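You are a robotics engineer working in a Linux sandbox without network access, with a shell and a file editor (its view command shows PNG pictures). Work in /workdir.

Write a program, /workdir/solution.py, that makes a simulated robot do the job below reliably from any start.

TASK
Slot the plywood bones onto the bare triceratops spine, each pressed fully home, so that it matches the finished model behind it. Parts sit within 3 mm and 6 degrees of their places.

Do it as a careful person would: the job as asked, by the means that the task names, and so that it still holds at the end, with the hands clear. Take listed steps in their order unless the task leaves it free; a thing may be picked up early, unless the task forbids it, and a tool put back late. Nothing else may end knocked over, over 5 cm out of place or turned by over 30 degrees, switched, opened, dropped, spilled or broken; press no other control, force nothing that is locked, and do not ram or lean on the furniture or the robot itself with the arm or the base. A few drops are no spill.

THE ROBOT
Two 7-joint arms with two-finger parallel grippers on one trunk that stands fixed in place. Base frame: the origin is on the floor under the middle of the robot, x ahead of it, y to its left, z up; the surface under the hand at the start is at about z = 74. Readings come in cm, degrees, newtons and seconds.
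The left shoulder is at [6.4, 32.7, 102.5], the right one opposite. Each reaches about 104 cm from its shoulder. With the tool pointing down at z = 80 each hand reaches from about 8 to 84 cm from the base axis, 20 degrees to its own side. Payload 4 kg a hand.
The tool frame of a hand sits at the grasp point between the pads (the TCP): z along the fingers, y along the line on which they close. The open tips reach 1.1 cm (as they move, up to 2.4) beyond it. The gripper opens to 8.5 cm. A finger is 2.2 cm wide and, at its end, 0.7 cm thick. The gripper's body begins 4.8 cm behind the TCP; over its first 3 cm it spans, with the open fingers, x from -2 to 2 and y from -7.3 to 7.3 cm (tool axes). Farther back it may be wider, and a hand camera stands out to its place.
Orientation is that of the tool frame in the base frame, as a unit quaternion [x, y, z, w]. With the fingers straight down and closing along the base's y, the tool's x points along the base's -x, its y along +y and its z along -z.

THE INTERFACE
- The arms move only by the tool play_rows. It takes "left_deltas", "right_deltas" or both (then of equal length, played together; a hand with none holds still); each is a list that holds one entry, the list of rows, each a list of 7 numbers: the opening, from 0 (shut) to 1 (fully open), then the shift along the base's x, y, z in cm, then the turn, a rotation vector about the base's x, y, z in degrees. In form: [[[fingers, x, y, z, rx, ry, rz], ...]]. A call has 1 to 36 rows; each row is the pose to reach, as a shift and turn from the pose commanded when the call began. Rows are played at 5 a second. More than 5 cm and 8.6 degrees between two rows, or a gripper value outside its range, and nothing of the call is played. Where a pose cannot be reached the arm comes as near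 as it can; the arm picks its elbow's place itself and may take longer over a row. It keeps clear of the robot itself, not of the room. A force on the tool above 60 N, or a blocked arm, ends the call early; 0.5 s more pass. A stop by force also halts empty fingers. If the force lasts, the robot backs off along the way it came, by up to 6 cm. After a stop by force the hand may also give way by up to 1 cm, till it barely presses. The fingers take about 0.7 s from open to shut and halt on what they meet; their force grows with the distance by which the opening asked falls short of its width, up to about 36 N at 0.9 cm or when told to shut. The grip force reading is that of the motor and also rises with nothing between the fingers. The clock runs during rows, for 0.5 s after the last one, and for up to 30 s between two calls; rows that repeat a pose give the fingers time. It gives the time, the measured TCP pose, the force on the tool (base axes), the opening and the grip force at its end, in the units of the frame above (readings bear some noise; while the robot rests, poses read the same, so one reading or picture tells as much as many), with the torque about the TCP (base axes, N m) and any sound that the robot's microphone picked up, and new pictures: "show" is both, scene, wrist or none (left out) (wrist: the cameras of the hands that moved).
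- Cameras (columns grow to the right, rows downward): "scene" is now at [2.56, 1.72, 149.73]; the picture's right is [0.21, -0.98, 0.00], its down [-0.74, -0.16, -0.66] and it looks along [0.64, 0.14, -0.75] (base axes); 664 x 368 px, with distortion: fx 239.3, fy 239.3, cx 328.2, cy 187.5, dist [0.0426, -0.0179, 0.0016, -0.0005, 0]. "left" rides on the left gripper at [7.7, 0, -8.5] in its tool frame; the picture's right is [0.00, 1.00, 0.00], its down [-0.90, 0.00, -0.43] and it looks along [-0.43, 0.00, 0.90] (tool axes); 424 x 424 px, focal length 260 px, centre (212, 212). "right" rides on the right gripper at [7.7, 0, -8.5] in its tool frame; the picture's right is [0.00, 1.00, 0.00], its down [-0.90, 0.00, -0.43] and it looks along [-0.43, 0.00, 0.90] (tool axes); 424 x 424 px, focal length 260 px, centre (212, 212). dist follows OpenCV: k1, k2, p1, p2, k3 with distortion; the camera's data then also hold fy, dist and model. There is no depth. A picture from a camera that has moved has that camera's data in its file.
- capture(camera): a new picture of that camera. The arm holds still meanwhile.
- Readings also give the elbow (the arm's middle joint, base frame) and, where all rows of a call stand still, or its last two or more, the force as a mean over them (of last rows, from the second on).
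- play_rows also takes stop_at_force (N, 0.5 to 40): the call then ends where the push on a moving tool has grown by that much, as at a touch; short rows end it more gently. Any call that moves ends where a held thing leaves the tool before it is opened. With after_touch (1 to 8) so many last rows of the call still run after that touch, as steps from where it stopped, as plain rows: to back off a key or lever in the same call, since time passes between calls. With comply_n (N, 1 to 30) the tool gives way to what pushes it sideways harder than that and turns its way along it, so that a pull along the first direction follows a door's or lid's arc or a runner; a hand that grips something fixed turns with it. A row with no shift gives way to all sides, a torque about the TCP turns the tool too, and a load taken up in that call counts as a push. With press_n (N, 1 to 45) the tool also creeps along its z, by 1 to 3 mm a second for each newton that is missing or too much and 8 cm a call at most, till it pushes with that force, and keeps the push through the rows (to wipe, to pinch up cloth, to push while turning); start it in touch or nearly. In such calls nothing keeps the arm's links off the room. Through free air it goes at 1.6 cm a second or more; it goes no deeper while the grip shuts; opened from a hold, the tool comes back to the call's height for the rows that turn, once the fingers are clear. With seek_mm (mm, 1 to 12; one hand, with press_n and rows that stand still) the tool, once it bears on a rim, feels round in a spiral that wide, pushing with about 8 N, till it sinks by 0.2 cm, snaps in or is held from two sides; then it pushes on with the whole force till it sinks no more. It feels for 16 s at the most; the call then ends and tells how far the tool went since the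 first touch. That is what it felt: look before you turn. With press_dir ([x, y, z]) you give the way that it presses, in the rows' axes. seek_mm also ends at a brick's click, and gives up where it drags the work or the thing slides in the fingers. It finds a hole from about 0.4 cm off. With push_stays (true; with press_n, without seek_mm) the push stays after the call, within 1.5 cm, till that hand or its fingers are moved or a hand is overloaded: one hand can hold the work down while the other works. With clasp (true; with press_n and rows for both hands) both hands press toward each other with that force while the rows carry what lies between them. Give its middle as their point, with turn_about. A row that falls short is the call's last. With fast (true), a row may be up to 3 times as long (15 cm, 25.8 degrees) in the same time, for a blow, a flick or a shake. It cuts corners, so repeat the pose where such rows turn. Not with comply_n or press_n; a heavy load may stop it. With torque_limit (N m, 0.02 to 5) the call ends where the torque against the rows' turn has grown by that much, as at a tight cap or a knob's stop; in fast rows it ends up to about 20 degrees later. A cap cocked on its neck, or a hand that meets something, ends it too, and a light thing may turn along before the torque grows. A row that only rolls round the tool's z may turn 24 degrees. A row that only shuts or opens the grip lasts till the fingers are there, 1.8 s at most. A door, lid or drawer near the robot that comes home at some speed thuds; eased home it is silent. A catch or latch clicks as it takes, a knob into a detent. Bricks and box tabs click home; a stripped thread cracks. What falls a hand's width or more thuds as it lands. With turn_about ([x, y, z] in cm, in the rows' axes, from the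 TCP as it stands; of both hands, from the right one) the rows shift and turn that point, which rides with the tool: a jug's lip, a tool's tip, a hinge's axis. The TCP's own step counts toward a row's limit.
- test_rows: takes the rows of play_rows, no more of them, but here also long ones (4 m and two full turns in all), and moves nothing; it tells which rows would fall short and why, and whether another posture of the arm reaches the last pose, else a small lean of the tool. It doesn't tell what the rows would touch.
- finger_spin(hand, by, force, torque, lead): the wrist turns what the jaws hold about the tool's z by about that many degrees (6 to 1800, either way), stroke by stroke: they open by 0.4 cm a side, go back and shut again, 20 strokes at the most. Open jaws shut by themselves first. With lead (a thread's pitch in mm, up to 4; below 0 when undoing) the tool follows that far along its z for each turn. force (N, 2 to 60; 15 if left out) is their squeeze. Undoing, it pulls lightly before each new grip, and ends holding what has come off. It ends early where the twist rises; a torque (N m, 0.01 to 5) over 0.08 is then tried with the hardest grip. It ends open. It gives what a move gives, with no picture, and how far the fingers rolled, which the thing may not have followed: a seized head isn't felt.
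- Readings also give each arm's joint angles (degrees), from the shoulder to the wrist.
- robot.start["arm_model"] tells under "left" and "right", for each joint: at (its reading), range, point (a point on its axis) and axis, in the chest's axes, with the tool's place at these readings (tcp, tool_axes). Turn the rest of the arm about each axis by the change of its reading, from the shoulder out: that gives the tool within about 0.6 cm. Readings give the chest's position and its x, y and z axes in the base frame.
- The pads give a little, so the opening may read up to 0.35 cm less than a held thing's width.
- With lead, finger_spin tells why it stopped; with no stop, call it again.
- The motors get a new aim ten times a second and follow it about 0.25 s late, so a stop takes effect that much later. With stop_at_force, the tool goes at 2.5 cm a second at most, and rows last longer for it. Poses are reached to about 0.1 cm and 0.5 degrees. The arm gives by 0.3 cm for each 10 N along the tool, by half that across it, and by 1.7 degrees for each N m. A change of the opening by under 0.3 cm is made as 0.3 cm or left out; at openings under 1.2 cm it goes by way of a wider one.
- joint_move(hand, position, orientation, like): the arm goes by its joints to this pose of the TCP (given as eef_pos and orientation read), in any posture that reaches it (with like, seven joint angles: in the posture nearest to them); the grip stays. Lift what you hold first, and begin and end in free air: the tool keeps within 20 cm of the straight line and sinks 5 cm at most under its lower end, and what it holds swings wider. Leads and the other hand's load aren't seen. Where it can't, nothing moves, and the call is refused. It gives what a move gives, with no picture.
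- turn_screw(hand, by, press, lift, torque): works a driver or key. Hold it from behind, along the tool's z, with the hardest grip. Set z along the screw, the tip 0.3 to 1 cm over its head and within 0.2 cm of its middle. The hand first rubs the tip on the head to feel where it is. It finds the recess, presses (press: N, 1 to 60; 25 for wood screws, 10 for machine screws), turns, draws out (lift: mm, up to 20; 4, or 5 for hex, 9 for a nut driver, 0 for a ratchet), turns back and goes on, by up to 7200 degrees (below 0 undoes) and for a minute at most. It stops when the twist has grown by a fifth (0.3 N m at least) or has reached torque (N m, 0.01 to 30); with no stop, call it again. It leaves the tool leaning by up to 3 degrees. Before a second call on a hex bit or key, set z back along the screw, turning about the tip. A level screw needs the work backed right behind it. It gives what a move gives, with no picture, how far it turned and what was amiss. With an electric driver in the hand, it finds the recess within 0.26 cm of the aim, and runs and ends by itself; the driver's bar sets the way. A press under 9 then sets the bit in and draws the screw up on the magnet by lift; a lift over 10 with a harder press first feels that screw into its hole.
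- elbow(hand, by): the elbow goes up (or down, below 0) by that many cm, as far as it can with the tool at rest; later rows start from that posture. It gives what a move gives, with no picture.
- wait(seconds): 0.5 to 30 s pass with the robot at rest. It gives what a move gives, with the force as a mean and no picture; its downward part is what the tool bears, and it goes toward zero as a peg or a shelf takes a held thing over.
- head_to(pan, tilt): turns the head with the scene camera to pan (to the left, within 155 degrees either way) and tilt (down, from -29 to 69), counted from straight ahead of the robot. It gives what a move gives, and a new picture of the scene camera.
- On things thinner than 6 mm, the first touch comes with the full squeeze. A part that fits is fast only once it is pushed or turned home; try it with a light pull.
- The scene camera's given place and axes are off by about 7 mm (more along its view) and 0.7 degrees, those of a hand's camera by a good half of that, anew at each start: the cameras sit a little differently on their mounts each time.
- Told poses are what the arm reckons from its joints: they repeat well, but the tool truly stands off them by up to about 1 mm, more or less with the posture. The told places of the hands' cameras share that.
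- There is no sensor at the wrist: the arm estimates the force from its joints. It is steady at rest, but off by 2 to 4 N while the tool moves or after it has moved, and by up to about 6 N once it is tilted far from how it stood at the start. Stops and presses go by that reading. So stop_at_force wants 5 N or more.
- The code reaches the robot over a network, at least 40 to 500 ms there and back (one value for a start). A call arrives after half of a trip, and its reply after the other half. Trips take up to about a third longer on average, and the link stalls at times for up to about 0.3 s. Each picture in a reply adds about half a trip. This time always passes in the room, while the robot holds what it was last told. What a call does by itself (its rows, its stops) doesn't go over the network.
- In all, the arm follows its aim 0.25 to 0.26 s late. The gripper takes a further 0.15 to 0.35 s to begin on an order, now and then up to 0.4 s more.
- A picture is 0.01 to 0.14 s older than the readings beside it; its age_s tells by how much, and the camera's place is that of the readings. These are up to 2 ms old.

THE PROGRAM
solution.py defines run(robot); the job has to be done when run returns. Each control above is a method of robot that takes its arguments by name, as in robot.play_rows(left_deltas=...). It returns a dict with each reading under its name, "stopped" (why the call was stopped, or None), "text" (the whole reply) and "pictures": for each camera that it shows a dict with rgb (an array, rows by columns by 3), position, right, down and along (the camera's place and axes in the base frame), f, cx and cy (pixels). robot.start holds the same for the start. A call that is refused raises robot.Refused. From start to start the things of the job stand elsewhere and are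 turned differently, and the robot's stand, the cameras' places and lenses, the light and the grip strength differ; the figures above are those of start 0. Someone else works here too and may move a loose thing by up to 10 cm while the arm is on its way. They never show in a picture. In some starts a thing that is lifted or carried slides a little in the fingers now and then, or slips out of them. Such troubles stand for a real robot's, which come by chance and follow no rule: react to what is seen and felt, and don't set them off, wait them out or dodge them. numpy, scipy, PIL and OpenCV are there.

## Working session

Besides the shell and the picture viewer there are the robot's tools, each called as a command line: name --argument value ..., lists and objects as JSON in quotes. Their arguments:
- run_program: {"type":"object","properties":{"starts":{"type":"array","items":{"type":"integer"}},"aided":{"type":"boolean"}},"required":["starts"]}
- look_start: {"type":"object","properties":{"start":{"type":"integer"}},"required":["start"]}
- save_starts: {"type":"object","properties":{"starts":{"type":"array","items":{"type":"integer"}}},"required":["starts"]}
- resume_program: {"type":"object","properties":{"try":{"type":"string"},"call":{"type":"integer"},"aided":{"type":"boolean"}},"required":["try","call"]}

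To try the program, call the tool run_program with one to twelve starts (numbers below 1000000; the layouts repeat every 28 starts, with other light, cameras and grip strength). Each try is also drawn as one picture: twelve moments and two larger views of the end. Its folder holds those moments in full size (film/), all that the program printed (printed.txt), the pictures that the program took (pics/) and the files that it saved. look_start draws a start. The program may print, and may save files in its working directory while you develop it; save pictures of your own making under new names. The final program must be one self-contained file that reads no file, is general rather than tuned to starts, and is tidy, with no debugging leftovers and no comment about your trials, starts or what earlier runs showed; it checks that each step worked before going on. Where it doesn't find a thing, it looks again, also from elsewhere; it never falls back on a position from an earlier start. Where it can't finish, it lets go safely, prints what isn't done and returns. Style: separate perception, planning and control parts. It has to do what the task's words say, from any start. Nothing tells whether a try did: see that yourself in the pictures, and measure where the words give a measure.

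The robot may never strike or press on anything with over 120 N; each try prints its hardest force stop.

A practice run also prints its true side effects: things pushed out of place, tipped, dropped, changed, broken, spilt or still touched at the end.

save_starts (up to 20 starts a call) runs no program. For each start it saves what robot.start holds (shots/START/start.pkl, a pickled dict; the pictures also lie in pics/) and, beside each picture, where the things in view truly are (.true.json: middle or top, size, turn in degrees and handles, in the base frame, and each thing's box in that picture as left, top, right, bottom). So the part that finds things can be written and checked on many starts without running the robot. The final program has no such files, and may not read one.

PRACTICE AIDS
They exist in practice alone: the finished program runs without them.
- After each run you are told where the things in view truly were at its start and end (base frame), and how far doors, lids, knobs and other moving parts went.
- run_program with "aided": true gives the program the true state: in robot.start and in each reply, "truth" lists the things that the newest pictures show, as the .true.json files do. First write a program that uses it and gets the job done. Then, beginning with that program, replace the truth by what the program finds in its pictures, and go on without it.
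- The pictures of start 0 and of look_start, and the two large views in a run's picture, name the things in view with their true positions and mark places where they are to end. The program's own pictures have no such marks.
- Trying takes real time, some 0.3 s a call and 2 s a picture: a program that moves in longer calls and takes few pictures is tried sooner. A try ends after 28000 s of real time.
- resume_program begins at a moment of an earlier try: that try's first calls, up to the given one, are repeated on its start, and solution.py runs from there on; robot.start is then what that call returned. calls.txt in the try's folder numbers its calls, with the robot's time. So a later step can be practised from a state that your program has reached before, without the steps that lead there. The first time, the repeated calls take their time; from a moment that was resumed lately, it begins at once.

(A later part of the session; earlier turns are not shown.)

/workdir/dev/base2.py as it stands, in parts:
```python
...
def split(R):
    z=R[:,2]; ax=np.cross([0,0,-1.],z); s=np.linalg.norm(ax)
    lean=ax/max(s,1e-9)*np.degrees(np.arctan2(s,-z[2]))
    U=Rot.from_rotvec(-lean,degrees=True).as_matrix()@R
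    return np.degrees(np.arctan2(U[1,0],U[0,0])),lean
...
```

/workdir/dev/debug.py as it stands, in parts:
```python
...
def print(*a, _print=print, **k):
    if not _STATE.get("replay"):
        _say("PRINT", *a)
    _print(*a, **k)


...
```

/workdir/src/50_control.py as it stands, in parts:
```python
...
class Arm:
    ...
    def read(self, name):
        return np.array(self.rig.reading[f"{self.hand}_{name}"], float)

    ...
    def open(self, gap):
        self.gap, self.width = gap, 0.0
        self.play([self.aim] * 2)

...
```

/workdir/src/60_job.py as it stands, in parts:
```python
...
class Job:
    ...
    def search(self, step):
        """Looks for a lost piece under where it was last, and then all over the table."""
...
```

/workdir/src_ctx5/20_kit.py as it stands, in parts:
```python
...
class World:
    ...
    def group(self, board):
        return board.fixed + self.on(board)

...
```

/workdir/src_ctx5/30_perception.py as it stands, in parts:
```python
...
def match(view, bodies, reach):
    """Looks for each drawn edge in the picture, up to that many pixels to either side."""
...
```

```bash
cd /workdir && for r in 59 65 68 70 74; do echo "== $r"; grep -n -B22 "PRINT.*not snapped" runs/012_start$r/trace.txt | grep -v "#.*capture\|TROUBLE\|= True\|> withdraw\|> gauge_seated" | cut -c1-170 | head -36; done
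```

```text
== 59
892-      =  cpu 1.0
893-    > plan_push  right long rib
894-      right cost 0.0 tip [60.89 -5.34 88.9 ] dir [ 0.  0. -1.] in [-0.  -0.   2.5] by [0. 0. 0.]
895-    > poise  
896-      #313 t840 r 6r [60.85 -5.25 94.9 ] F [0.  2.6 0.2] gap 1.48 [37, 47, 25, 54, -18, 81, -17] 
897-      #314 t841 r 2r [60.86 -5.26 94.9 ] F [0.1 2.6 0.2] gap 0.0 [37, 47, 25, 54, -18, 81, -17] 
898-      #315 t843 r 5r [60.86 -5.26 94.9 ] F [0.  2.6 0.2] gap 0.0 [37, 47, 25, 54, -18, 81, -17] 
899-      #316 t845 r 6r [60.83 -5.25 92.33] F [-0.2  1.6  0.4] gap 0.0 [37, 48, 24, 57, -18, 78, -16] 
901-    > press right [60.9 -5.3 91.3]
902-      #317 t848 r 9r [60.86 -5.26 91.45] F [-0.3  0.6  4.4] gap 0.0 [37, 49, 24, 58, -18, 76, -16] 
903-      #318 t849 r 2r [60.93 -5.16 91.44] F [-1.   1.1 10.5] gap 0.0 [37, 49, 24, 59, -19, 76, -16] 
904-      #319 t850 r 2r [60.99 -5.21 91.42] F [-1.4  0.  16.7] gap 0.0 [37, 48, 24, 59, -19, 75, -16] 
905-      #320 t851 r 2r [60.99 -5.21 91.4 ] F [-2.9 -0.8 21.7] gap 0.0 [37, 48, 24, 59, -19, 75, -16] 
906-      #321 t852 r 2r [61.01 -5.21 91.39] F [-4.8 -1.9 28.5] gap 0.0 [37, 48, 24, 60, -19, 74, -16] 
907-      #322 t853 r 2r [61.   -5.22 91.38] F [-5.4 -1.1 34.3] gap 0.0 [37, 48, 24, 60, -19, 74, -16] 
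908-      #323 t854 r 2r [60.99 -5.22 91.37] F [-7.8 -2.3 41.3] gap 0.0 [37, 48, 24, 60, -19, 74, -16] 
909-      #324 t855 r 2r [60.98 -5.22 91.35] F [-8.2 -3.5 47.8] gap 0.0 [37, 48, 24, 61, -19, 73, -16] 
910-      #325 t858 r 13r [60.96 -5.2  91.43] F [-1.9  0.4  2.5] gap 0.0 [37, 47, 24, 61, -18, 73, -16] 
914:PRINT long rib: it has not snapped home
== 65
400-    > gauge  hind leg  
401-      fit [0.7] slack [-0.11 -0.02 -0.02 -0.03 -0.08  0.02]
402-      spine [66.51  1.66 73.94] -93.8 ERR [-0.09 -0.24] 0.2
403-      grip [ 0.05  0.01 -0.07  0.   -0.23 -0.01] mounted [-0.1 -0.   0.1] [ 0.2 -0.   0. ]
404-      piece off seat [-0.59  0.04  2.74  0.02  0.5  -0.36]
406-    LAZY
407-    #135 t393 l 17r [70.65 10.61 85.95] F [-1.8 -2.3 -2. ] gap 0.61 [-3, 62, -25, 49, -8, 68, 88] 
408-  > release  hind leg
409-    #136 t394 l 2r [70.66 10.61 85.97] F [-1.7 -2.3 -1.9] gap 1.48 [-3, 62, -25, 49, -8, 68, 88] 
410-    > sits_home  left hind leg 
412-        #137 t397 l 9r [70.67 10.6  94.13] F [-2.1 -0.8  0.2] gap 1.48 [-2, 58, -25, 42, -9, 78, 84] 
415-        fit [0.23 0.15] slack [0. 0. 0. 0. 0. 0.]
416-        seated [0. 0. 0. 0. 0. 0.]
417-        = False cpu 1.6
418-      = False cpu 1.6
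421:PRINT hind leg: it has not snapped home
--
920-    > plan_push  left frill
921-      left cost 0.3 tip [66.1  -6.32 89.32] dir [ 0.15 -0.09 -0.98] in [-0.38  0.22  2.46] by [0. 0. 0.]
922-    > poise  
923-      #321 t856 l 3r [65.41 -5.85 95.18] F [ 0.  -0.5 -0.5] gap 1.48 [32, 55, -4, 38, 4, 78, -35] 
924-      #322 t858 l 2r [65.4  -5.81 95.15] F [-1.   0.5 -0.8] gap 0.0 [32, 54, -4, 38, 4, 77, -35] 
925-      #323 t860 l 5r [65.4  -5.81 95.15] F [-0.9  0.5 -0.8] gap 0.0 [32, 54, -4, 38, 4, 77, -35] 
926-      #324 t862 l 6r [65.8  -6.04 92.61] F [-0.4  0.6  1.9] gap 0.0 [32, 56, -4, 40, 4, 74, -35] 
928-    > press left [65.7 -6.1 91.7]
929-      #325 t864 l 9r [65.82 -6.04 91.79] F [-1.2  0.1  1.9] gap 0.0 [32, 56, -4, 41, 4, 73, -35] 
930-      #326 t866 l 2r [65.95 -6.12 91.76] F [-1.3  0.   7.5] gap 0.0 [32, 56, -4, 42, 4, 72, -35] 
931-      #327 t867 l 2r [65.94 -6.15 91.74] F [-0.9 -1.  12.9] gap 0.0 [32, 56, -4, 42, 4, 71, -35] 
932-      #328 t868 l 2r [66.   -6.22 91.71] F [-1.6 -1.1 16.6] gap 0.0 [32, 55, -4, 43, 4, 71, -35] 
933-      #329 t869 l 2r [66.   -6.21 91.71] F [-3.6  1.1 22.1] gap 0.0 [32, 55, -4, 43, 4, 70, -35] 
934-      #330 t870 l 2r [66.  -6.2 91.7] F [-5.9  2.7 27.5] gap 0.0 [32, 55, -4, 44, 4, 70, -35] 
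935-      #331 t871 l 2r [65.99 -6.2  91.69] F [-5.7  3.6 33. ] gap 0.0 [32, 55, -4, 44, 4, 69, -35] 
936-      #332 t872 l 2r [65.98 -6.19 91.68] F [-7.8  4.4 38.5] gap 0.0 [32, 54, -4, 45, 4, 68, -35] 
937-      #333 t874 l 2r [65.99 -6.18 91.75] F [-2.5 -0.1  3.5] gap 0.0 [32, 54, -4, 46, 4, 68, -35] STOP stopped in row 2 (left hand): the arm was blocked; the commanded
938-      #334 t875 l 1r [66.   -6.18 91.75] F [-2.5 -0.1  3.8] gap 0.0 [32, 54, -4, 46, 4, 68, -35] 
942:PRINT frill: it has not snapped home
== 68
617-    > plan_push  right hind leg
618-      right cost 0.0 tip [53.4   9.09 86.61] dir [ 0.  0. -1.] in [-0.  -0.   2.5] by [0. 0. 0.]
619-    > poise  
620-      #216 t599 r 5r [53.33  9.08 93.93] F [ 1.  -0.6  0.3] gap 1.48 [46, 50, 11, 49, -8, 82, -7] 
621-      #217 t601 r 2r [53.33  9.07 93.93] F [ 0.9 -0.7  0.3] gap 0.0 [46, 50, 11, 49, -8, 82, -7] 
622-      #218 t603 r 6r [53.36  9.04 92.59] F [ 1.4 -0.5  1.2] gap 0.0 [46, 50, 11, 50, -8, 80, -7] 
623-      #219 t605 r 6r [53.35  9.04 90.09] F [ 2.9 -1.   0.2] gap 0.0 [46, 52, 11, 53, -8, 76, -7] 
625-    > press right [53.4  9.1 89.1]
626-      #220 t607 r 9r [53.37  9.05 89.11] F [ 4.1 -1.1  0.5] gap 0.0 [46, 52, 11, 54, -8, 75, -7] 
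627-      #221 t608 r 2r [53.4   9.07 89.07] F [ 2.1 -2.7  6.8] gap 0.0 [46, 52, 10, 54, -8, 75, -7] 
628-      #222 t609 r 2r [53.38  9.08 89.05] F [ 1.2 -4.6 13.5] gap 0.0 [46, 52, 10, 55, -8, 74, -7] 
629-      #223 t610 r 2r [53.37  9.07 89.03] F [ 0.5 -4.6 18.3] gap 0.0 [46, 51, 10, 55, -8, 73, -7] 
630-      #224 t611 r 2r [53.37  9.07 89.02] F [-1.5 -6.3 25.1] gap 0.0 [46, 51, 10, 56, -8, 73, -7] 
631-      #225 t612 r 2r [53.36  9.06 89.01] F [-3.1 -7.  31.4] gap 0.0 [46, 51, 10, 56, -9, 73, -7] 
632-      #226 t613 r 2r [53.35  9.06 88.97] F [-4.1 -8.8 38.1] gap 0.0 [46, 51, 10, 56, -8, 72, -7] 
633-      #227 t614 r 2r [53.34  9.05 88.96] F [-3.6 -8.7 44.3] gap 0.0 [46, 50, 10, 57, -8, 71, -7] 
634-      #228 t615 r 2r [53.33  9.03 88.94] F [-4.4 -9.2 50.1] gap 0.0 [46, 50, 10, 58, -8, 70, -6] 
635-      #229 t618 r 13r [53.31  9.03 89.05] F [ 3.4 -2.   2.4] gap 0.0 [46, 50, 10, 58, -8, 71, -6] 
639:PRINT hind leg: it has not snapped home
== 70
882-    > plan_push  left frill
883-      left cost 1.0 tip [ 68.08 -10.74  89.32] dir [ 0.3  -0.17 -0.94] in [-0.74  0.43  2.35] by [0. 0. 0.]
884-    > poise  
885-      #307 t835 l 4r [66.58 -9.84 94.94] F [ 0.4  2.3 -1.5] gap 1.48 [37, 51, 4, 49, -1, 61, -35] 
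886-      #308 t836 l 2r [66.58 -9.85 94.93] F [ 0.4  2.4 -1.5] gap 0.0 [37, 51, 4, 49, -1, 61, -35] 
887-      #309 t838 l 5r [66.58 -9.85 94.92] F [ 0.4  2.3 -1.4] gap 0.0 [37, 51, 4, 49, -1, 61, -35] 
888-      #310 t840 l 6r [ 67.36 -10.24  92.53] F [ 0.2  1.6 -0.1] gap 0.0 [37, 53, 4, 48, -1, 59, -35] 
890-    > press left [ 67.4 -10.3  91.6]
891-      #311 t842 l 9r [ 67.37 -10.23  91.64] F [2.1 3.3 0.6] gap 0.0 [37, 53, 4, 49, -1, 57, -35] 
892-      #312 t843 l 2r [ 67.48 -10.3   91.51] F [1.3 3.2 6. ] gap 0.0 [37, 53, 4, 50, -1, 57, -35] 
893-      #313 t844 l 2r [ 67.53 -10.31  91.48] F [0.9 3.7 9.2] gap 0.0 [37, 53, 4, 50, -1, 56, -35] 
894-      #314 t845 l 2r [ 67.55 -10.31  91.48] F [ 0.   4.6 14.1] gap 0.0 [37, 53, 4, 51, -1, 55, -35] 
895-      #315 t846 l 2r [ 67.56 -10.3   91.47] F [-1.9  6.  19.3] gap 0.0 [37, 53, 4, 51, -1, 55, -35] 
896-      #316 t847 l 2r [ 67.57 -10.29  91.46] F [-3.8  6.8 24.4] gap 0.0 [37, 53, 4, 52, -1, 54, -35] 
897-      #317 t848 l 2r [ 67.56 -10.29  91.45] F [-4.1  7.6 28.2] gap 0.0 [37, 52, 4, 52, -1, 53, -35] 
898-      #318 t849 l 2r [ 67.55 -10.28  91.44] F [-6.   8.  32.8] gap 0.0 [37, 52, 4, 53, -1, 53, -35] 
899-      #319 t851 l 2r [ 67.56 -10.2   91.5 ] F [-1.3  3.4  2.7] gap 0.0 [37, 52, 4, 54, -1, 52, -35] STOP stopped in row 2 (left hand): the arm was blocked; the comman
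900-      #320 t852 l 1r [ 67.57 -10.21  91.5 ] F [-1.2  3.4  2.9] gap 0.0 [37, 52, 4, 54, -1, 52, -35] 
904:PRINT frill: it has not snapped home
== 74
543-      =  cpu 0.9
544-    > plan_push  right hind leg
545-      right cost 0.0 tip [61.44 -9.55 86.62] dir [ 0.  0. -1.] in [-0.  -0.   2.5] by [0. 0. 0.]
546-    > poise  
547-      #192 t522 r 3r [61.56 -9.59 94.03] F [2.3 3.4 2. ] gap 1.48 [17, 46, -13, 58, 9, 77, 2] 
548-      #193 t523 r 2r [61.56 -9.59 94.02] F [2.3 3.4 2. ] gap 0.0 [17, 46, -13, 58, 9, 77, 2] 
549-      #194 t525 r 6r [61.53 -9.59 92.6 ] F [2.3 4.  3.5] gap 0.0 [17, 46, -13, 60, 9, 75, 2] 
550-      #195 t527 r 6r [61.54 -9.56 90.1 ] F [0.9 2.4 4.5] gap 0.0 [17, 48, -12, 62, 10, 71, 2] 
552-    > press right [61.4 -9.5 89.1]
553-      #196 t530 r 9r [61.57 -9.57 89.15] F [1.8 2.9 6.5] gap 0.0 [17, 48, -12, 63, 10, 70, 2] 
554-      #197 t530 r 2r [61.61 -9.55 89.11] F [ 0.7  2.5 11.6] gap 0.0 [17, 48, -12, 63, 10, 70, 2] 
555-      #198 t532 r 2r [61.61 -9.55 89.1 ] F [-2.5  0.7 19.1] gap 0.0 [17, 48, -12, 63, 10, 69, 2] 
556-      #199 t532 r 2r [61.56 -9.54 89.09] F [-2.6  1.1 25.6] gap 0.0 [17, 48, -12, 64, 10, 69, 2] 
557-      #200 t533 r 2r [61.56 -9.55 89.07] F [-5.5 -0.3 32.9] gap 0.0 [17, 48, -12, 64, 10, 68, 2] 
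558-      #201 t534 r 2r [61.55 -9.55 89.06] F [-6.4 -1.4 39.7] gap 0.0 [17, 47, -12, 65, 10, 68, 1] 
559-      #202 t535 r 2r [61.54 -9.55 89.05] F [-6.8 -1.9 44.8] gap 0.0 [17, 47, -12, 65, 10, 67, 1] 
560-      #203 t536 r 2r [61.55 -9.55 89.01] F [-9.  -2.3 52.1] gap 0.0 [17, 47, -12, 66, 10, 67, 1] 
561-      #204 t540 r 13r [61.5  -9.58 89.13] F [1.5 2.7 7.3] gap 0.0 [16, 47, -12, 66, 9, 67, 2] 
565:PRINT hind leg: it has not snapped home
```

```bash
cd /workdir && for r in 57 59 60 62 63 65 67 68 70 71 73 74; do echo "== $r"; grep -n "LAZY\|heard\|> plan_push\|PRINT\|> advance\|seated \[\|DROP" runs/012_start$r/trace.txt | sed -E 's/^[0-9]+: *//; s/\[[-0-9]+, .*\]//; s/ +/ /g' | cut -c1-110 | awk '/> advance/{if(s ~ /LAZY/) print s; s=""} {s=s" | "$0} END{if(s ~ /LAZY/) print s}' | sed -E 's/#[0-9]+ t[0-9]+ //g; s/seated \[ ?-?[0-9.]+ +-?[0-9.]+ +(-?[0-9.]+)[^]]*\]/z\1/g; s/[lr] [0-9]+r \[[^]]*\] F \[ ?-?[0-9.]+ +-?[0-9.]+ +(-?[0-9.]+) *\] gap/F\1 gap/g' | cut -c1-230; done
```

```text
== 57
 | > advance hip bone | LAZY | z0.04 | > plan_push right hip bone | F24.1 gap 0.0 heard: snap | z-0.05
 | > advance shoulder bone | LAZY | z0.11 | > plan_push left shoulder bone | F17.1 gap 0.0 heard: snap | z0.01
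 | > advance foreleg | LAZY | z0.04 | > plan_push left foreleg | F14.6 gap 0.0 heard: snap | z-0.05
 | > advance middle rib | LAZY | z0.09 | > plan_push left middle rib | F28.2 gap 0.0 heard: snap | z-0.
 | > advance short rib | LAZY | z0.13 | > plan_push left short rib | F24.4 gap 0.0 heard: snap | z0.03
== 59
 | > advance hip bone | LAZY | z0.07 | > plan_push left hip bone | F37. gap 0.0 heard: snap | z-0.06
 | > advance foreleg | LAZY | z0.05 | > plan_push right foreleg | F14.7 gap 0.0 heard: snap | z0.05 | PRINT foreleg: it is not seen to be home
 | > advance long rib | LAZY | z0.08 | > plan_push right long rib | PRINT long rib: it has not snapped home
 | > advance long rib | LAZY | z0.11 | > plan_push right long rib | F2.1 gap 0.0 heard: snap | z-0.01
== 60
 | > advance shoulder bone | LAZY | z0.07 | > plan_push right shoulder bone | F40.3 gap 0.0 heard: snap | z-0.05
 | > advance hind leg | LAZY | z0.05 | > plan_push right hind leg | F10.4 gap 0.0 heard: snap | z-0.08
== 62
 | > advance foreleg | LAZY | z0.05 | > plan_push right foreleg | F19.7 gap 0.0 heard: snap | z-0.07
 | > advance middle rib | LAZY | LAZY | F21.9 gap 0.61 heard: snap | z0.04
 | > advance long rib | LAZY | z0.14 | > plan_push left long rib | F10.7 gap 0.0 heard: snap | z0.03
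 | > advance hind leg | LAZY | z0.05 | > plan_push left hind leg | F8.7 gap 0.0 heard: snap | z-0.05 | PRINT done 10 CPU 363 calls 525 t 1478.0
== 63
 | > advance foreleg | LAZY | z0.05 | > plan_push right foreleg | F22.5 gap 0.0 heard: snap | z-0.03
 | > advance foreleg | LAZY | z0.02 | > plan_push right foreleg | F16.9 gap 0.0 heard: snap | z-0.08
 | > advance long rib | LAZY | z0.08 | > plan_push left long rib | F22.7 gap 0.0 heard: snap | z-0.02
== 65
 | > advance hip bone | LAZY | z0.08 | > plan_push left hip bone | F11.6 gap 0.0 heard: snap | z-0.
 | > advance shoulder bone | LAZY | z0.12 | > plan_push right shoulder bone | F46.6 gap 0.0 heard: snap | z0.
 | > advance hind leg | LAZY | z0. | PRINT hind leg: it has not snapped home
 | > advance short rib | LAZY | F21.9 gap 0.61 heard: snap | z0.03
 | > advance frill | LAZY | z0.16 | > plan_push left frill | PRINT frill: it has not snapped home
 | > advance frill | LAZY | z0.05 | > plan_push right frill | F4.2 gap 0.0 STOP stopped in row 2 (right hand): the arm was b | z-0.05 | PRINT done 10 CPU 169 calls 377 t 975.1
== 67
 | > advance shoulder bone | LAZY | z0.16 | > plan_push left shoulder bone | F36.3 gap 0.0 heard: snap | z0.03
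 | > advance hind leg | LAZY | F21.5 gap 0.6 heard: snap | z-0.05
== 68
 | > advance shoulder bone | LAZY | z0.15 | > plan_push right shoulder bone | F29.6 gap 0.0 heard: snap | z0.02
 | > advance hind leg | LAZY | z0.09 | > plan_push right hind leg | PRINT hind leg: it has not snapped home
 | > advance hind leg | LAZY | z0.05 | > plan_push left hind leg | F0.9 gap 0.0 heard: snap | z0.05 | PRINT hind leg: it is not seen to be home
 | > advance foreleg | LAZY | LAZY | F22.9 gap 0.59 heard: snap | z-0.04
 | > advance middle rib | LAZY | z0.18 | > plan_push left middle rib | F19.7 gap 0.0 heard: snap | z0.08
== 70
 | > advance foreleg | LAZY | z0.05 | > plan_push right foreleg | F23. gap 0.0 heard: snap | z-0.05
 | > advance foreleg | LAZY | z0.1 | > plan_push right foreleg | F22.3 gap 0.0 heard: snap | z-0.03
 | > advance frill | LAZY | z0.13 | > plan_push left frill | PRINT frill: it has not snapped home
 | > advance frill | LAZY | z0.12 | > plan_push right frill | F0.7 gap 0.0 STOP stopped in row 2 (right hand): the arm was | z0.01 | PRINT done 10 CPU 233 calls 361 t 942.6
== 71
 | > advance shoulder bone | LAZY | z0.1 | > plan_push left shoulder bone | F23.4 gap 0.0 heard: snap | z-0.01
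 | > advance hind leg | LAZY | z0.08 | > plan_push right hind leg | F44.7 gap 0.0 heard: snap | z-0.
 | > advance hind leg | LAZY | z0.21 | > plan_push right hind leg | F12.2 gap 0.0 heard: snap | z0.05
 | > advance long rib | LAZY | z0.07 | > plan_push right long rib | F51.9 gap 0.0 heard: snap | z-0.03
== 73
 | > advance hip bone | LAZY | z0.06 | > plan_push right hip bone | F35.4 gap 0.0 heard: snap | z-0.07
 | > advance hind leg | LAZY | z0.05 | > plan_push right hind leg | F13.2 gap 0.0 heard: snap | z0.05 | PRINT hind leg: it is not seen to be home
 | > advance frill | LAZY | z0.09 | > plan_push left frill | F14.9 gap 0.0 heard: snap | z-0.01 | PRINT done 10 CPU 161 calls 376 t 1020.5
== 74
 | > advance hind leg | LAZY | z0.07 | > plan_push right hind leg | PRINT hind leg: it has not snapped home
 | > advance middle rib | LAZY | z0.14 | > plan_push left middle rib | F16.3 gap 0.0 heard: snap | z0.04
 | > advance short rib | LAZY | z0.07 | > plan_push right short rib | F30.2 gap 0.0 heard: snap | z-0.04
 | > advance frill | LAZY | z0.03 | > plan_push right frill | F27.2 gap 0.0 heard: snap | z-0.08 | PRINT done 10 CPU 227 calls 507 t 1290.3
```

```bash
cd /workdir && sed -n 872,892p runs/012_start59/trace.txt | cut -c1-170;  sed -n 914,1010p runs/012_start59/trace.txt | grep -v "capture\|> locate\|spine \[\|> observe\|= True" | cut -c1-170 | tail -42
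```

```text
    #307 capture {'camera': 'right'}
    #308 capture {'camera': 'left'}
    > gauge  long rib  
      fit [0.65] slack [-0.03 -0.08 -0.16  0.13 -0.03 -0.08]
      spine [61.37 -5.81 73.97] -63.8 ERR [ 0.17 -0.11] 0.2
      grip [ 0.01  0.03 -0.19 -0.08  0.89  0.  ] mounted [-0.1 -0.  -0. ] [-0.3  0.   0.1]
      piece off seat [-0.01  0.02  2.77  0.07 -0.03  0.2 ]
      = True cpu 2.0
    LAZY
    #309 t833 r 15r [60.79 -5.07 90.01] F [-1.1  1.2  0.1] gap 0.6 [35, 48, 18, 61, -14, 72, 8] 
  > release  long rib
    #310 t834 r 2r [60.79 -5.07 90.02] F [-1.1  1.1  0.1] gap 1.48 [35, 48, 18, 61, -14, 72, 8] 
    > sits_home  right long rib 
      > withdraw  right
        #311 t836 r 6r [60.8  -5.09 93.98] F [-0.4 -0.5 -2. ] gap 1.48 [35, 46, 20, 57, -15, 78, 8] 
      #312 capture {'camera': 'left'}
      > gauge_seated  long rib 
        fit [0.56] slack [ 0.   -0.   -0.   -0.   -0.02 -0.03]
        seated [-0.01  0.    0.08  0.02 -0.13  0.03]
        = True cpu 0.9
      =  cpu 1.0
    holds long rib right tilt 0 tool in piece [0.   0.   9.25] pad 2.5
    = None cpu 5.3
  > watch  right long rib
    #341 t908 l 13r [ 57.56  10.99 100.17] F [ 0.2 -1.8  1.8] gap 8.48 [36, 26, 44, 106, -74, 58, -12] 
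  > insert  long rib
    > gauge  long rib  
      fit [0.61] slack [-0.02 -0.08 -0.17  0.14 -0.02 -0.07]
      grip [ 0.13 -0.01 -0.1   0.02 -0.58  0.02] mounted [-0. -0.  0.] [-0.3  0.1  0.2]
      piece off seat [ 0.04 -0.01  0.03  0.22 -0.27 -0.38]
    LAZY
    #344 t912 r 5r [60.97 -4.99 89.91] F [-2.6  1.9 -0.4] gap 0.6 [35, 49, 20, 60, -16, 73, 9] 
  > release  long rib
    #345 t914 r 2r [60.98 -4.99 89.91] F [-2.1  1.7 -0.3] gap 1.48 [35, 49, 20, 60, -16, 73, 9] 
    > sits_home  right long rib 
      > withdraw  right
        #346 t916 r 6r [61.01 -4.96 93.95] F [ 0.4  0.7 -1. ] gap 1.48 [35, 47, 20, 56, -15, 79, 8] 
      > gauge_seated  long rib 
        fit [0.55] slack [ 0.01  0.01 -0.01  0.   -0.01 -0.02]
        seated [-0.    0.    0.11 -0.01  0.1  -0.02]
      =  cpu 0.8
    > plan_push  right long rib
      right cost 0.0 tip [60.87 -5.35 88.95] dir [ 0.  0. -1.] in [-0.  -0.   2.5] by [0. 0. 0.]
    > poise  
      #348 t919 r 6r [60.86 -5.26 94.88] F [-0.5  1.8  0.7] gap 1.48 [37, 47, 25, 55, -18, 81, -17] 
      #349 t921 r 2r [60.86 -5.26 94.88] F [-0.4  1.8  0.7] gap 0.0 [37, 47, 25, 55, -18, 81, -17] 
      #350 t922 r 5r [60.86 -5.26 94.88] F [-0.3  1.8  0.7] gap 0.0 [37, 47, 25, 55, -18, 81, -17] 
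      #351 t924 r 6r [60.86 -5.29 92.34] F [-0.3  0.8  1. ] gap 0.0 [37, 48, 24, 58, -18, 77, -16] 
    > press right [60.9 -5.3 91.4]
      #352 t927 r 9r [60.84 -5.23 91.47] F [0.7 2.6 3.6] gap 0.0 [38, 49, 26, 58, -20, 76, -15] 
      #353 t928 r 2r [60.95 -5.2  91.45] F [0.4 1.8 8.6] gap 0.0 [38, 49, 26, 59, -20, 76, -15] 
      #354 t929 r 2r [60.96 -5.16 91.43] F [-1.5  1.2 15.2] gap 0.0 [38, 49, 26, 59, -20, 76, -15] 
      #355 t930 r 2r [60.99 -5.11 91.4 ] F [-3.4  0.4 22.2] gap 0.0 [38, 49, 26, 59, -20, 75, -15] 
      #356 t931 r 2r [60.99 -5.12 91.38] F [-4.4 -0.8 28.8] gap 0.0 [38, 48, 26, 60, -20, 75, -15] 
      #357 t932 r 2r [60.99 -5.14 91.37] F [-6.5 -1.9 35.8] gap 0.0 [38, 48, 26, 60, -20, 74, -15] 
      #358 t933 r 2r [60.98 -5.16 91.36] F [-7.2 -2.8 42.3] gap 0.0 [38, 48, 26, 60, -20, 74, -15] 
      #359 t934 r 2r [60.97 -5.2  91.34] F [-7.  -2.5 46.6] gap 0.0 [38, 48, 26, 61, -20, 73, -15] 
      #360 t935 r 2r [60.97 -5.21 91.33] F [-9.4 -3.5 53.5] gap 0.0 [38, 48, 26, 61, -20, 73, -15] 
      #361 t938 r 13r [60.94 -5.19 91.35] F [-1.5 -0.4  2.1] gap 0.0 [38, 47, 25, 62, -20, 73, -15]  heard: snap
    > sits_home  right long rib 
      > withdraw  right
        #362 t940 r 4r [60.97 -5.25 94.09] F [-0.3  0.1 -1.9] gap 0.0 [38, 46, 25, 59, -19, 76, -15] 
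      > gauge_seated  long rib 
```

```bash
cd /workdir && ls runs | wc -l; ls runs | head -5; cat > dev/x3.py <<'E'
import glob,re
for f in sorted(glob.glob('/workdir/runs/*/trace.txt')):
    out=[];kind='';mx=0;inp=False
    for l in open(f):
        m=re.match(r'\s*> advance\s+(.*)',l)
        if m: kind=m.group(1).strip()
        if '> press' in l: inp=True; mx=0; snap=False
        m=re.search(r'F \[([^]]*)\] gap ([0-9.]+)',l)
        if inp and m:
            F=[float(x) for x in m.group(1).split()]; mx=max(mx,F[2]); gap=float(m.group(2)); snap=snap or 'snap' in l
        if inp and re.match(r'\s*(= |TROUBLE)',l):
            inp=False; out.append(f"{kind[:4]}{'t' if gap<.3 else ''}:{mx:.0f}{'' if snap else '!'}")
    print(f.split('/')[3],' '.join(out))
E
python3 dev/x3.py
```

```text
40
002_start1
004_start9
005_start9
006_start12
007_start12
011_start30 :18 :26 :17 :20 :30 :23 :18
011_start33 :18 :30 :23 :18 :17 :22 :20 :19 :28 :10
011_start36 :54! :24 :11 :44 :15 :15 :16 :13 :29 :30
011_start38 :24 :22 :34 :14 :20 :17 :14 :25 :28 :25
011_start41 :20 :13 :14 :20 :19 :16 :15 :19 :19
011_start44 :15 :27 :16 :34! :23 :17 :19 :16 :20 :23 :23
012_start57 hip t:24 shout:17 hind:28! hindt:24 hind:18 foret:15 fore:21 middt:28 long:27 short:24
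012_start59 hip t:37 shou:18 hind:19 hind:16 foret:15 fore:3! foret:17 midd:20 longt:48! longt:54 shor:23 fril:14
012_start60 hip :25 shout:40 hindt:10 hind:2! hindt:18 fore:12 fore:10 midd:21 long:13 shor:25 fril:22
012_start62 shou:15 foret:20 fore:15 midd:22 longt:11 shor:16 fril:21 hip :18 hind:13 hindt:9
012_start63 hip :19 shou:19 hind:16 hind:21 foret:22 foret:17 midd:25 longt:23 shor:24 fril:21
012_start65 hip t:12 shout:47 hind:16 hind:15 fore:23 fore:23 midd:25 long:18 shor:22 frilt:38! frilt:48
012_start67 hip :20 shout:36 hind:34 hind:22 fore:14 fore:22 midd:21 long:22 shor:12 fril:15
012_start68 hip :20 shout:30 hind:26 hindt:50! hindt:51 fore:23 fore:17 middt:20 long:15 shor:26 fril:20
012_start70 hip :24 shou:17 hind:19 hind:13 foret:23 foret:22 midd:17 long:12 shor:16 frilt:33! frilt:45
012_start71 hip :22 shout:23 hindt:45 hindt:12 fore:16 fore:19 midd:23 longt:52 shor:17 fril:26
012_start73 hip t:35 shou:29 hind:26 hindt:13 fore:23 fore:19 midd:20 long:14 shor:20 frilt:15
012_start74 hip :24 shou:14 hind:8! hindt:54 hindt:52! hind:24 fore:20 fore:20 middt:16 long:42! longt:35 short:30 frilt:27
```

```bash
cd /workdir && cat > dev/x4.py <<'E'
import glob,re,sys
for r in sys.argv[1:]:
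    L=open(f'/workdir/runs/{r}/trace.txt').read().split('\n'); inp=False
    for i,l in enumerate(L):
        if '> press' in l: inp=True; st=i; snap=False; gap=0; mx=0
        m=re.search(r'F \[([^]]*)\] gap ([0-9.]+)',l)
        if inp and m: gap=max(gap,float(m.group(2))); snap=snap or 'snap' in l; mx=max(mx,float(m.group(1).split()[2]))
        if inp and re.match(r'\s*(= |TROUBLE)',l):
            inp=False
            if not snap and gap>.3 and mx>15:
                h=[x for x in L[:st] if 'holds' in x or 'relay' in x][-1]
                print('==',r,h.strip()); print('\n'.join(re.sub(r'\[[-0-9]+, [^]]*\]','',x.strip())[:150] for x in L[st-4:i+1]))
E
python3 dev/x4.py 011_start36 011_start44 012_start57 012_start74
```

```text
== 011_start36 holds hip bone left tilt 0 tool in piece [0.   0.   6.05] pad 2.4
grip [-0.11 -0.05 -0.06  0.04 -0.14 -0.15] mounted
piece off seat [ 0.03 -0.04  2.77  0.13 -0.19 -0.2 ]
= True cpu 1.1
#40 t122 l 16r [61.63  1.54 89.66] F [-0.4  0.1  3.4] gap 0.59 
> press left
DROP
#41 t123 l 5r [61.62  1.53 89.14] F [-0.6  0.8  3.9] gap 1.68 
#42 t125 l 3r [61.64  1.55 89.11] F [-1.1  1.7  2.5] gap 0.59 
#43 t126 l 2r [61.64  1.55 89.1 ] F [-3.4  2.9  8.3] gap 0.59 
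#44 t127 l 2r [61.63  1.55 89.1 ] F [-3.3  4.2 14. ] gap 0.59 
#45 t128 l 2r [61.63  1.55 89.09] F [-5.2  5.5 20.8] gap 0.59 
#46 t129 l 2r [61.63  1.55 89.09] F [-6.7  5.4 27.1] gap 0.59 
#47 t130 l 2r [61.62  1.56 89.09] F [-6.6  5.2 33. ] gap 0.59 
#48 t131 l 2r [61.61  1.56 89.09] F [-7.1  6.2 39.8] gap 0.59 
#49 t132 l 2r [61.6   1.57 89.09] F [-6.9  5.7 45.7] gap 0.59 
#50 t133 l 2r [61.62  1.58 89.09] F [-9.7  7.5 53.6] gap 0.59 
#51 t136 l 13r [61.64  1.57 89.12] F [-1.5  0.   3.7] gap 0.59 
> release  left hip bone
#52 t138 l 2r [61.68  1.58 89.14] F [-0.2  0.1  4.3] gap 1.49 
> withdraw  left
#53 t140 l 7r [61.62  1.59 93.92] F [-1.   0.8  0.6] gap 1.49 
#54 capture {'camera': 'right'}
> gauge_seated  hip bone
fit [0.65] slack [ 0.01  0.01 -0.01 -0.01  0.   -0.01]
seated [ 0.02  0.01  0.1  -0.01  0.02  0.  ]
= True cpu 0.6
== 011_start44 relay 1.9 None
grip [ 0.06 -0.   -0.16  0.01  0.89 -0.01] mounted [-0.2  0.   0.2] [-0.  0.  0.]
piece off seat [-0.63 -0.01  2.79 -0.17 -0.19  0.05]
= True cpu 1.7
#136 t417 l 18r [ 68.58 -12.39  87.92] F [ 0.3 -0.5  3.4] gap 0.61 
> press left
#137 t418 l 2r [ 68.58 -12.4   87.91] F [-0.9  0.5  8.7] gap 0.61 
#138 t419 l 2r [ 68.62 -12.42  87.78] F [-2.4  2.  12.8] gap 0.61 
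#139 t420 l 2r [ 68.61 -12.42  87.77] F [-3.3  3.2 17.8] gap 0.61 
#140 t421 l 2r [ 68.6  -12.42  87.75] F [-5.5  4.2 22.7] gap 0.61 
#141 t423 l 2r [ 68.59 -12.41  87.74] F [-5.2  4.5 26.4] gap 0.61 
#142 t424 l 2r [ 68.65 -12.44  87.45] F [-4.6  3.5 28.2] gap 0.61 
#143 t425 l 2r [ 68.69 -12.47  87.13] F [-4.2  2.5 29.7] gap 0.61 
#144 t426 l 2r [ 68.69 -12.46  87.12] F [-4.1  3.1 33.5] gap 0.61 
#145 t428 l 2r [ 68.68 -12.43  87.18] F [-2.3  0.2  2.6] gap 0.61  STOP stopped in row 2 (left hand): the arm was blocked (hand on something outside);
#146 t429 l 1r [ 68.69 -12.43  87.17] F [-2.8  0.3  3.5] gap 0.61 
> release  left hind leg
#147 t430 l 2r [ 68.69 -12.38  87.2 ] F [0.5 0.7 1.2] gap 1.48 
> withdraw  left
#148 t433 l 8r [ 68.79 -12.45  94.04] F [ 1.   0.4 -1.1] gap 1.48 
#149 capture {'camera': 'right'}
> gauge_seated  hind leg
fit [0.36 0.03] slack [0. 0. 0. 0. 0. 0.]
seated [0. 0. 0. 0. 0. 0.]
= False cpu 1.9
== 012_start57 holds hind leg right tilt 0 tool in piece [-1.11  0.    8.48] pad 7.1
spine [57.85 -3.36 73.96] 2.3 ERR [ 0.05 -0.16] 0.3
grip [-0.14 -0.02 -0.01  0.    0.42  0.03] mounted [0.1 0.1 0.4] [0.  0.  0.1]
piece off seat [-0.46 -0.    2.78 -0.19  0.95  0.07]
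= True cpu 1.5
> press right [49.3 -0.2 85.3]
#143 t375 r 17r [49.36 -0.11 85.42] F [-1.3  0.3  3. ] gap 0.6 
#144 t376 r 2r [49.35 -0.09 85.39] F [-2.  -1.  10.1] gap 0.6 
#145 t377 r 2r [49.36 -0.06 85.28] F [-3.5 -2.3 15.9] gap 0.6 
#146 t378 r 2r [49.37 -0.07 85.26] F [-3.9 -3.5 23.2] gap 0.6 
#147 t380 r 2r [49.41 -0.08 85.09] F [-4.8 -4.2 27.6] gap 0.6 
#148 t381 r 2r [49.48 -0.07 84.57] F [-3.9 -3.2 27.6] gap 0.6 
#149 t383 r 8r [49.44 -0.06 84.64] F [-1.1  0.6  3.3] gap 0.6 
= True cpu 0.0
== 012_start74 holds long rib left tilt 10 tool in piece [-0.27  0.    9.23] pad 2.5
spine [ 57.01 -15.19  74.01] -155.6 ERR [-0.19  0.01] -0.6
grip [-0.09 -0.   -0.02  0.03 -0.35  0.09] mounted [-0.1 -0.   0. ] [-0.2 -0.1 -0.1]
piece off seat [ 0.    0.    2.79 -0.14  0.09  0.07]
= True cpu 1.5
> press left [ 57.7 -14.7  89.6]
#388 t1029 l 16r [ 57.82 -14.79  89.69] F [-1.2  0.8  4.3] gap 0.61 
DROP
#389 t1030 l 5r [ 57.71 -14.82  89.25] F [-2.9  0.5  4.9] gap 1.69 
#390 t1032 l 3r [ 57.85 -14.75  89.26] F [-1.3  2.7  3.4] gap 0.61 
#391 t1033 l 2r [ 57.85 -14.74  89.25] F [-3.2  3.3  9.2] gap 0.61 
#392 t1034 l 2r [ 57.84 -14.74  89.25] F [-4.   4.2 14. ] gap 0.61 
#393 t1035 l 2r [ 57.84 -14.74  89.25] F [-6.   6.4 19.9] gap 0.61 
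#394 t1036 l 2r [ 57.83 -14.73  89.24] F [-6.1  6.1 25.5] gap 0.61 
#395 t1037 l 2r [ 57.82 -14.72  89.23] F [-6.7  6.  30.8] gap 0.61 
#396 t1038 l 2r [ 57.81 -14.72  89.23] F [-7.5  7.7 36.6] gap 0.61 
#397 t1039 l 2r [ 57.8  -14.71  89.23] F [-9.1  7.9 42.3] gap 0.61 
#398 t1040 l 2r [ 57.75 -14.67  89.24] F [-3.5  0.8  2.2] gap 0.61  STOP stopped in row 2 (left hand): the arm was blocked (hand on something outside)
#399 t1041 l 1r [ 57.75 -14.67  89.24] F [-3.7  0.6  2.5] gap 0.61 
= True cpu 0.1
```

```bash
cd /workdir && for r in 57 67; do echo "== $r"; grep -n -B16 "PRINT.*did not find" runs/012_start$r/trace.txt | grep -v "#.*capture\|TROUBLE\|= True" | sed -E 's/\[[-0-9]+, [^]]*\]//' | cut -c1-200 | head -36; grep -n "stray\b.*ERR\|DROP\|PRINT" runs/012_start$r/trace.txt | cut -c1-150; done
```

```text
== 57
856-      > locate  leg holder  
857-        fit [0.5] slack [-0.  0. -0. -0. -0. -0.]
858-        leg holder [ 70.9  -34.21  73.99] 115.4 ERR [-0.   -0.11] 179.4
860-      =  cpu 0.3
861-    > pinch  right [ 74.4 -35.8  82.7]
862-      #293 t808 r 2r [ 74.33 -35.82  94.73] F [ 0.3  0.5 -1.8] gap 2.0  
863-      #294 t815 r 21r [ 74.42 -35.74  82.76] F [-0.6  0.7  2.1] gap 2.0  
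864-      #295 t816 r 2r [ 74.42 -35.74  82.78] F [-0.5  0.7  2.1] gap 0.0  
865-      #296 t818 r 2r [ 74.43 -35.74  82.78] F [-0.5  0.7  2.1] gap 2.0  
866-      > withdraw  right
867-        #297 t821 r 10r [ 74.43 -35.72  94.  ] F [ 0.3 -1.2 -0.6] gap 2.0  
868-      = False cpu 0.0
871:PRINT foreleg: the fingers did not find it in its holder
27:PRINT getting ready: not found: spine
57:PRINT getting ready: not found: spine
187:    DROP
192:PRINT hip bone: the piece slipped out of the left hand
225:        stray 0.70 [60.52 21.95 75.55] normal [0.39 0.25 0.89] ERR [-0.08  0.15  0.05] tilt 117/117
506:    DROP
511:PRINT hind leg: the piece slipped out of the right hand
555:        stray 0.85 [ 67.22 -21.04  74.37] normal [ 0.02 -0.01 -1.  ] ERR [ 0.12 -0.14  0.07] tilt 90/90
577:PRINT hind leg: it lay where it could not be gripped
618:        stray 0.83 [ 70.02 -21.07  74.38] normal [ 0.01 -0.01 -1.  ] ERR [ 0.02 -0.07  0.08] tilt 90/90
715:    DROP
720:PRINT foreleg: the piece slipped out of the right hand
753:        stray 0.86 [ 59.94 -36.52  74.33] normal [ 0.01 -0.02 -1.  ] ERR [-0.06 -0.12  0.03] tilt 90/90
871:PRINT foreleg: the fingers did not find it in its holder
903:        stray 0.65 [ 65.72 -28.85  76.29] normal [ 0.87  0.5  -0.01] ERR [ 0.12 -0.05 -0.01] tilt 90/89
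924:PRINT foreleg: it lay where it could not be gripped
957:        stray 0.82 [ 66.38 -26.3   75.77] normal [ 0.17 -0.25 -0.95] ERR [ 0.08 -0.1   0.07] tilt 107/108
1277:    DROP
1282:PRINT frill: the piece slipped out of the right hand
1325:        stray 0.19 [51.28 15.34 77.64] normal [0.84 0.54 0.  ] ERR [-2.32 -1.46  1.54] tilt 0/90
1345:        stray 0.18 [51.1  15.31 77.91] normal [ 0.84  0.54 -0.  ] ERR [-2.5  -1.49  1.81] tilt 2/90
1380:        stray 0.20 [50.99 15.27 77.86] normal [0.84 0.54 0.09] ERR [-2.61 -1.53  1.76] tilt 6/90
1405:        stray 0.16 [50.96 15.21 77.91] normal [0.84 0.54 0.09] ERR [-2.64 -1.59  1.81] tilt 5/90
1468:PRINT frill: it is lost
1517:        stray 0.21 [51.11 15.33 77.83] normal [0.84 0.55 0.01] ERR [-2.49 -1.47  1.73] tilt 1/90
1541:        stray 0.15 [51.15 15.19 77.82] normal [0.84 0.55 0.01] ERR [-2.45 -1.61  1.72] tilt 1/90
1610:PRINT frill: it is lost
1658:        stray 0.21 [51.18 15.32 77.85] normal [0.83 0.56 0.  ] ERR [-2.42 -1.48  1.75] tilt 0/90
1684:        stray 0.15 [51.13 15.24 77.84] normal [0.83 0.55 0.01] ERR [-2.47 -1.56  1.74] tilt 2/90
1753:PRINT frill: it is lost
1764:PRINT Not done: a frill is not on the spine.
1765:PRINT done 9 CPU 288 calls 600 t 1620.7
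== 67
739-      > locate  leg holder  
740-        fit [0.38 0.32 0.38 0.  ] slack [ 0.    0.   -0.01 -0.   -0.   -0.  ]
741-        leg holder [ 56.47 -20.59  73.99] -92.6 ERR [-0.03  0.11] 0.4
743-      =  cpu 1.5
744-    > pinch  right [ 54.1 -17.5  82.7]
745-      #272 t832 r 2r [ 54.16 -17.66  94.78] F [-1.   0.6  0.6] gap 2.05  
746-      #273 t839 r 21r [ 54.12 -17.61  82.72] F [ 0.4 -0.3  0.1] gap 2.05  
747-      #274 t840 r 2r [ 54.13 -17.61  82.74] F [ 0.4 -0.2  0.2] gap 0.0  
748-      #275 t842 r 2r [ 54.13 -17.61  82.74] F [ 0.4 -0.2  0.1] gap 2.0  
749-      > withdraw  right
750-        #276 t845 r 10r [ 54.09 -17.62  93.97] F [ 0.8  0.  -1.2] gap 2.0  
751-      = False cpu 0.0
754:PRINT foreleg: the fingers did not find it in its holder
265:    DROP
270:PRINT hind leg: the piece slipped out of the left hand
307:        stray 0.78 [ 63.38 -14.85  74.34] normal [ 0.01  0.   -1.  ] ERR [-0.02  0.15  0.04] tilt 90/90
413:    DROP
418:PRINT hind leg: the piece slipped out of the left hand
450:        stray 0.78 [ 64.81 -23.54  74.28] normal [ 0.01  0.01 -1.  ] ERR [ 0.01  0.16 -0.02] tilt 90/90
472:PRINT hind leg: it lay where it could not be gripped
505:        stray 0.77 [ 67.66 -23.49  74.32] normal [ 0.01  0.01 -1.  ] ERR [-0.04  0.11  0.02] tilt 90/90
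617:    DROP
622:PRINT foreleg: the piece slipped out of the right hand
654:        stray 0.63 [ 53.99 -22.32  77.09] normal [ 1.   -0.07 -0.01] ERR [-0.01  0.08 -0.01] tilt 63/62
754:PRINT foreleg: the fingers did not find it in its holder
786:        stray 0.61 [ 54.33 -12.93  76.22] normal [ 1.   -0.05 -0.01] ERR [-0.07  0.17 -0.08] tilt 89/89
808:PRINT foreleg: it lay where it could not be gripped
850:        stray 0.60 [ 54.46 -13.16  76.22] normal [ 0.99  0.11 -0.  ] ERR [ 0.06  0.14 -0.08] tilt 89/89
982:PRINT middle rib: the grasp does not suit its seat
1147:    DROP
1152:PRINT short rib: the piece slipped out of the left hand
1184:        stray 0.84 [67.16 50.14 76.15] normal [-0.02 -0.02  1.  ] ERR [0.06 0.04 0.05] tilt 90/90
1263:PRINT short rib: it is not seen to be home
1295:        stray 0.61 [63.88  7.08 85.87] normal [-0.32 -0.95 -0.  ] ERR [0.08 0.08 0.07] tilt 0/0
1360:PRINT done 10 CPU 263 calls 510 t 1496.3
```

```bash
cd /workdir && for r in 62 67; do echo "== $r"; grep -n -B22 -A14 "PRINT.*does not suit" runs/012_start$r/trace.txt | grep -v "#.*capture\|TROUBLE\|= True" | sed -E 's/\[[-0-9]+, [^]]*\]//' | cut -c1-200 | head -36; done
```

```text
== 62
1202-      =  cpu 0.4
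1203-    > pinch  right [ 66.4 -20.4  83.1]
1204-      #415 t1175 r 2r [ 66.49 -20.29  95.2 ] F [-0.5  0.3 -0.4] gap 2.01  
1205-      #416 t1182 r 21r [ 66.39 -20.23  83.19] F [-1.2  0.7  1.9] gap 1.98  
1206-      #417 t1183 r 2r [ 66.4  -20.23  83.2 ] F [-1.   0.7  1.8] gap 0.61  
1208-    #418 t1185 r 5r [ 66.41 -20.28  84.66] F [-1.7  0.4  1. ] gap 0.61  
1209-    holds hind leg right tilt 10 tool in piece [-1.69  0.    8.44] pad 4.7
1210-  > hover  right hind leg
1211-    #419 t1189 r 21r [ 62.65  13.97 100.1 ] F [-1.2  0.5  1.7] gap 0.61  
1212-    > watch  right hind leg
1213-      #420 t1192 l 11r [ 50.68  21.   100.33] F [ 2.  -0.1 -1.9] gap 8.51  
1216-    > gauge  hind leg  
1217-      fit [0.59] slack [-0.01 -0.01 -0.1   0.04  0.03  0.05]
1218-      spine [57.14  5.9  73.98] -104.6 ERR [-0.16 -0.2 ] -0.6
1219-      grip [-0.26 -0.01 -0.54  0.01  3.71  0.01] mounted [ 0.2  0.  -0.1] [ 0.  0. -0.]
1220-      piece off seat [ 0.19 -0.22 14.02  2.08  6.6   0.14]
1224:PRINT hind leg: the grasp does not suit its seat
1225-> recover 
1226-  > get_clear  left
1227-  > get_clear  right
1228-    #423 t1196 r 3r [ 62.56  13.9  100.65] F [-1.2  0.9  0.6] gap 0.61  
1229-> advance  hind leg
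1230-  > regrasp  hind leg
1231-    relay 4.9 face w0.6 wk0.0 at [-2.3   0.    0.79] fwd [0.34 0.   0.94] [-0.11  0.99 -0.04] [-0.11 -0.99 -0.04]
1232-    > hand_over  hind leg  [43.   4.2 99.9]
1233-      #424 t1211 l 15r [ 35.42  52.1  104.97] F [ 2.8 -0.4 -1. ] gap 8.51  
1234-      #425 t1215 r 15r [ 46.81  -3.97 101.35] F [-2.1 -2.4  3.9] gap 0.61  
1235-      #426 t1218 r 0relbow [ 46.76  -3.89 101.27] F [-2.5 -1.4  4.3] gap 0.61  
1236-      #427 t1219 l 2r [ 35.43  52.08 104.97] F [ 2.4  0.4 -0.8] gap 1.98  
1238-      #429 t1222 l 12r [ 42.35  13.54 112.34] F [ 1.9 -0.1 -0.4] gap 1.98  
== 67
960-      =  cpu 0.5
961-    > pinch  left [62.7 47.6 82.3]
962-      #356 t1090 l 2r [62.63 47.54 94.35] F [-0.9  0.5 -1.7] gap 2.0  
963-      #357 t1097 l 21r [62.62 47.54 82.33] F [-0.5 -0.1 -0.3] gap 2.0  
964-      #358 t1098 l 2r [62.62 47.55 82.36] F [-0.7  0.   0. ] gap 0.6  
966-    #359 t1100 l 5r [62.64 47.55 83.8 ] F [-0.5  0.8 -0.3] gap 0.6  
967-    holds middle rib left tilt 0 tool in piece [0.   0.   7.65] pad 2.3
968-  > hover  left middle rib
969-    #360 t1105 l 21r [65.56 12.25 99.11] F [-1.2  2.3 -0.3] gap 0.6  
970-    > watch  left middle rib
971-      #361 t1107 r 7r [ 62.05  -3.65 100.16] F [-0.3  1.5 -0.8] gap 8.51  
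974-    > gauge  middle rib  
975-      fit [0.68] slack [ 0.05  0.05 -0.05  0.12 -0.04  0.15]
976-      spine [64.48  8.85 73.99] -109.2 ERR [-0.02 -0.05] -0.2
977-      grip [ 0.14  0.05 -1.23 -0.11 -0.15 -0.03] mounted [0.1 0.1 0. ] [0.1 0.1 0. ]
978-      piece off seat [ 0.21 -0.02  8.34 -0.37 -0.12  0.36]
982:PRINT middle rib: the grasp does not suit its seat
983-> recover 
984-  > get_clear  left
985-    #364 t1112 l 4r [ 65.52  12.38 100.31] F [-0.6  1.7 -1.6] gap 0.6  
986-  > get_clear  right
987-> advance  middle rib
988-  > regrasp  middle rib
989-    relay 3.2 face w0.6 wk0.0 at [-2.15  0.    2.07] fwd [0.87 0.   0.5 ] [-0.25 -0.87 -0.43] [-0.25  0.87 -0.43]
990-    > hand_over  middle rib  [45.1 -4.2 97.8]
991-      #365 t1118 r 15r [ 35.36 -52.12 105.05] F [-0.5  0.8 -0.9] gap 8.51  
992-      #366 t1121 l 14r [ 47.37   3.41 101.64] F [-2.4  2.1 -0.2] gap 0.6  
993-      #367 t1124 r 2r [ 35.38 -52.12 105.04] F [-1.2  0.5 -0.4] gap 2.05  
995-      #369 t1128 r 17r [ 39.8  -12.22 109.96] F [0.8 1.1 0.8] gap 2.05  
```

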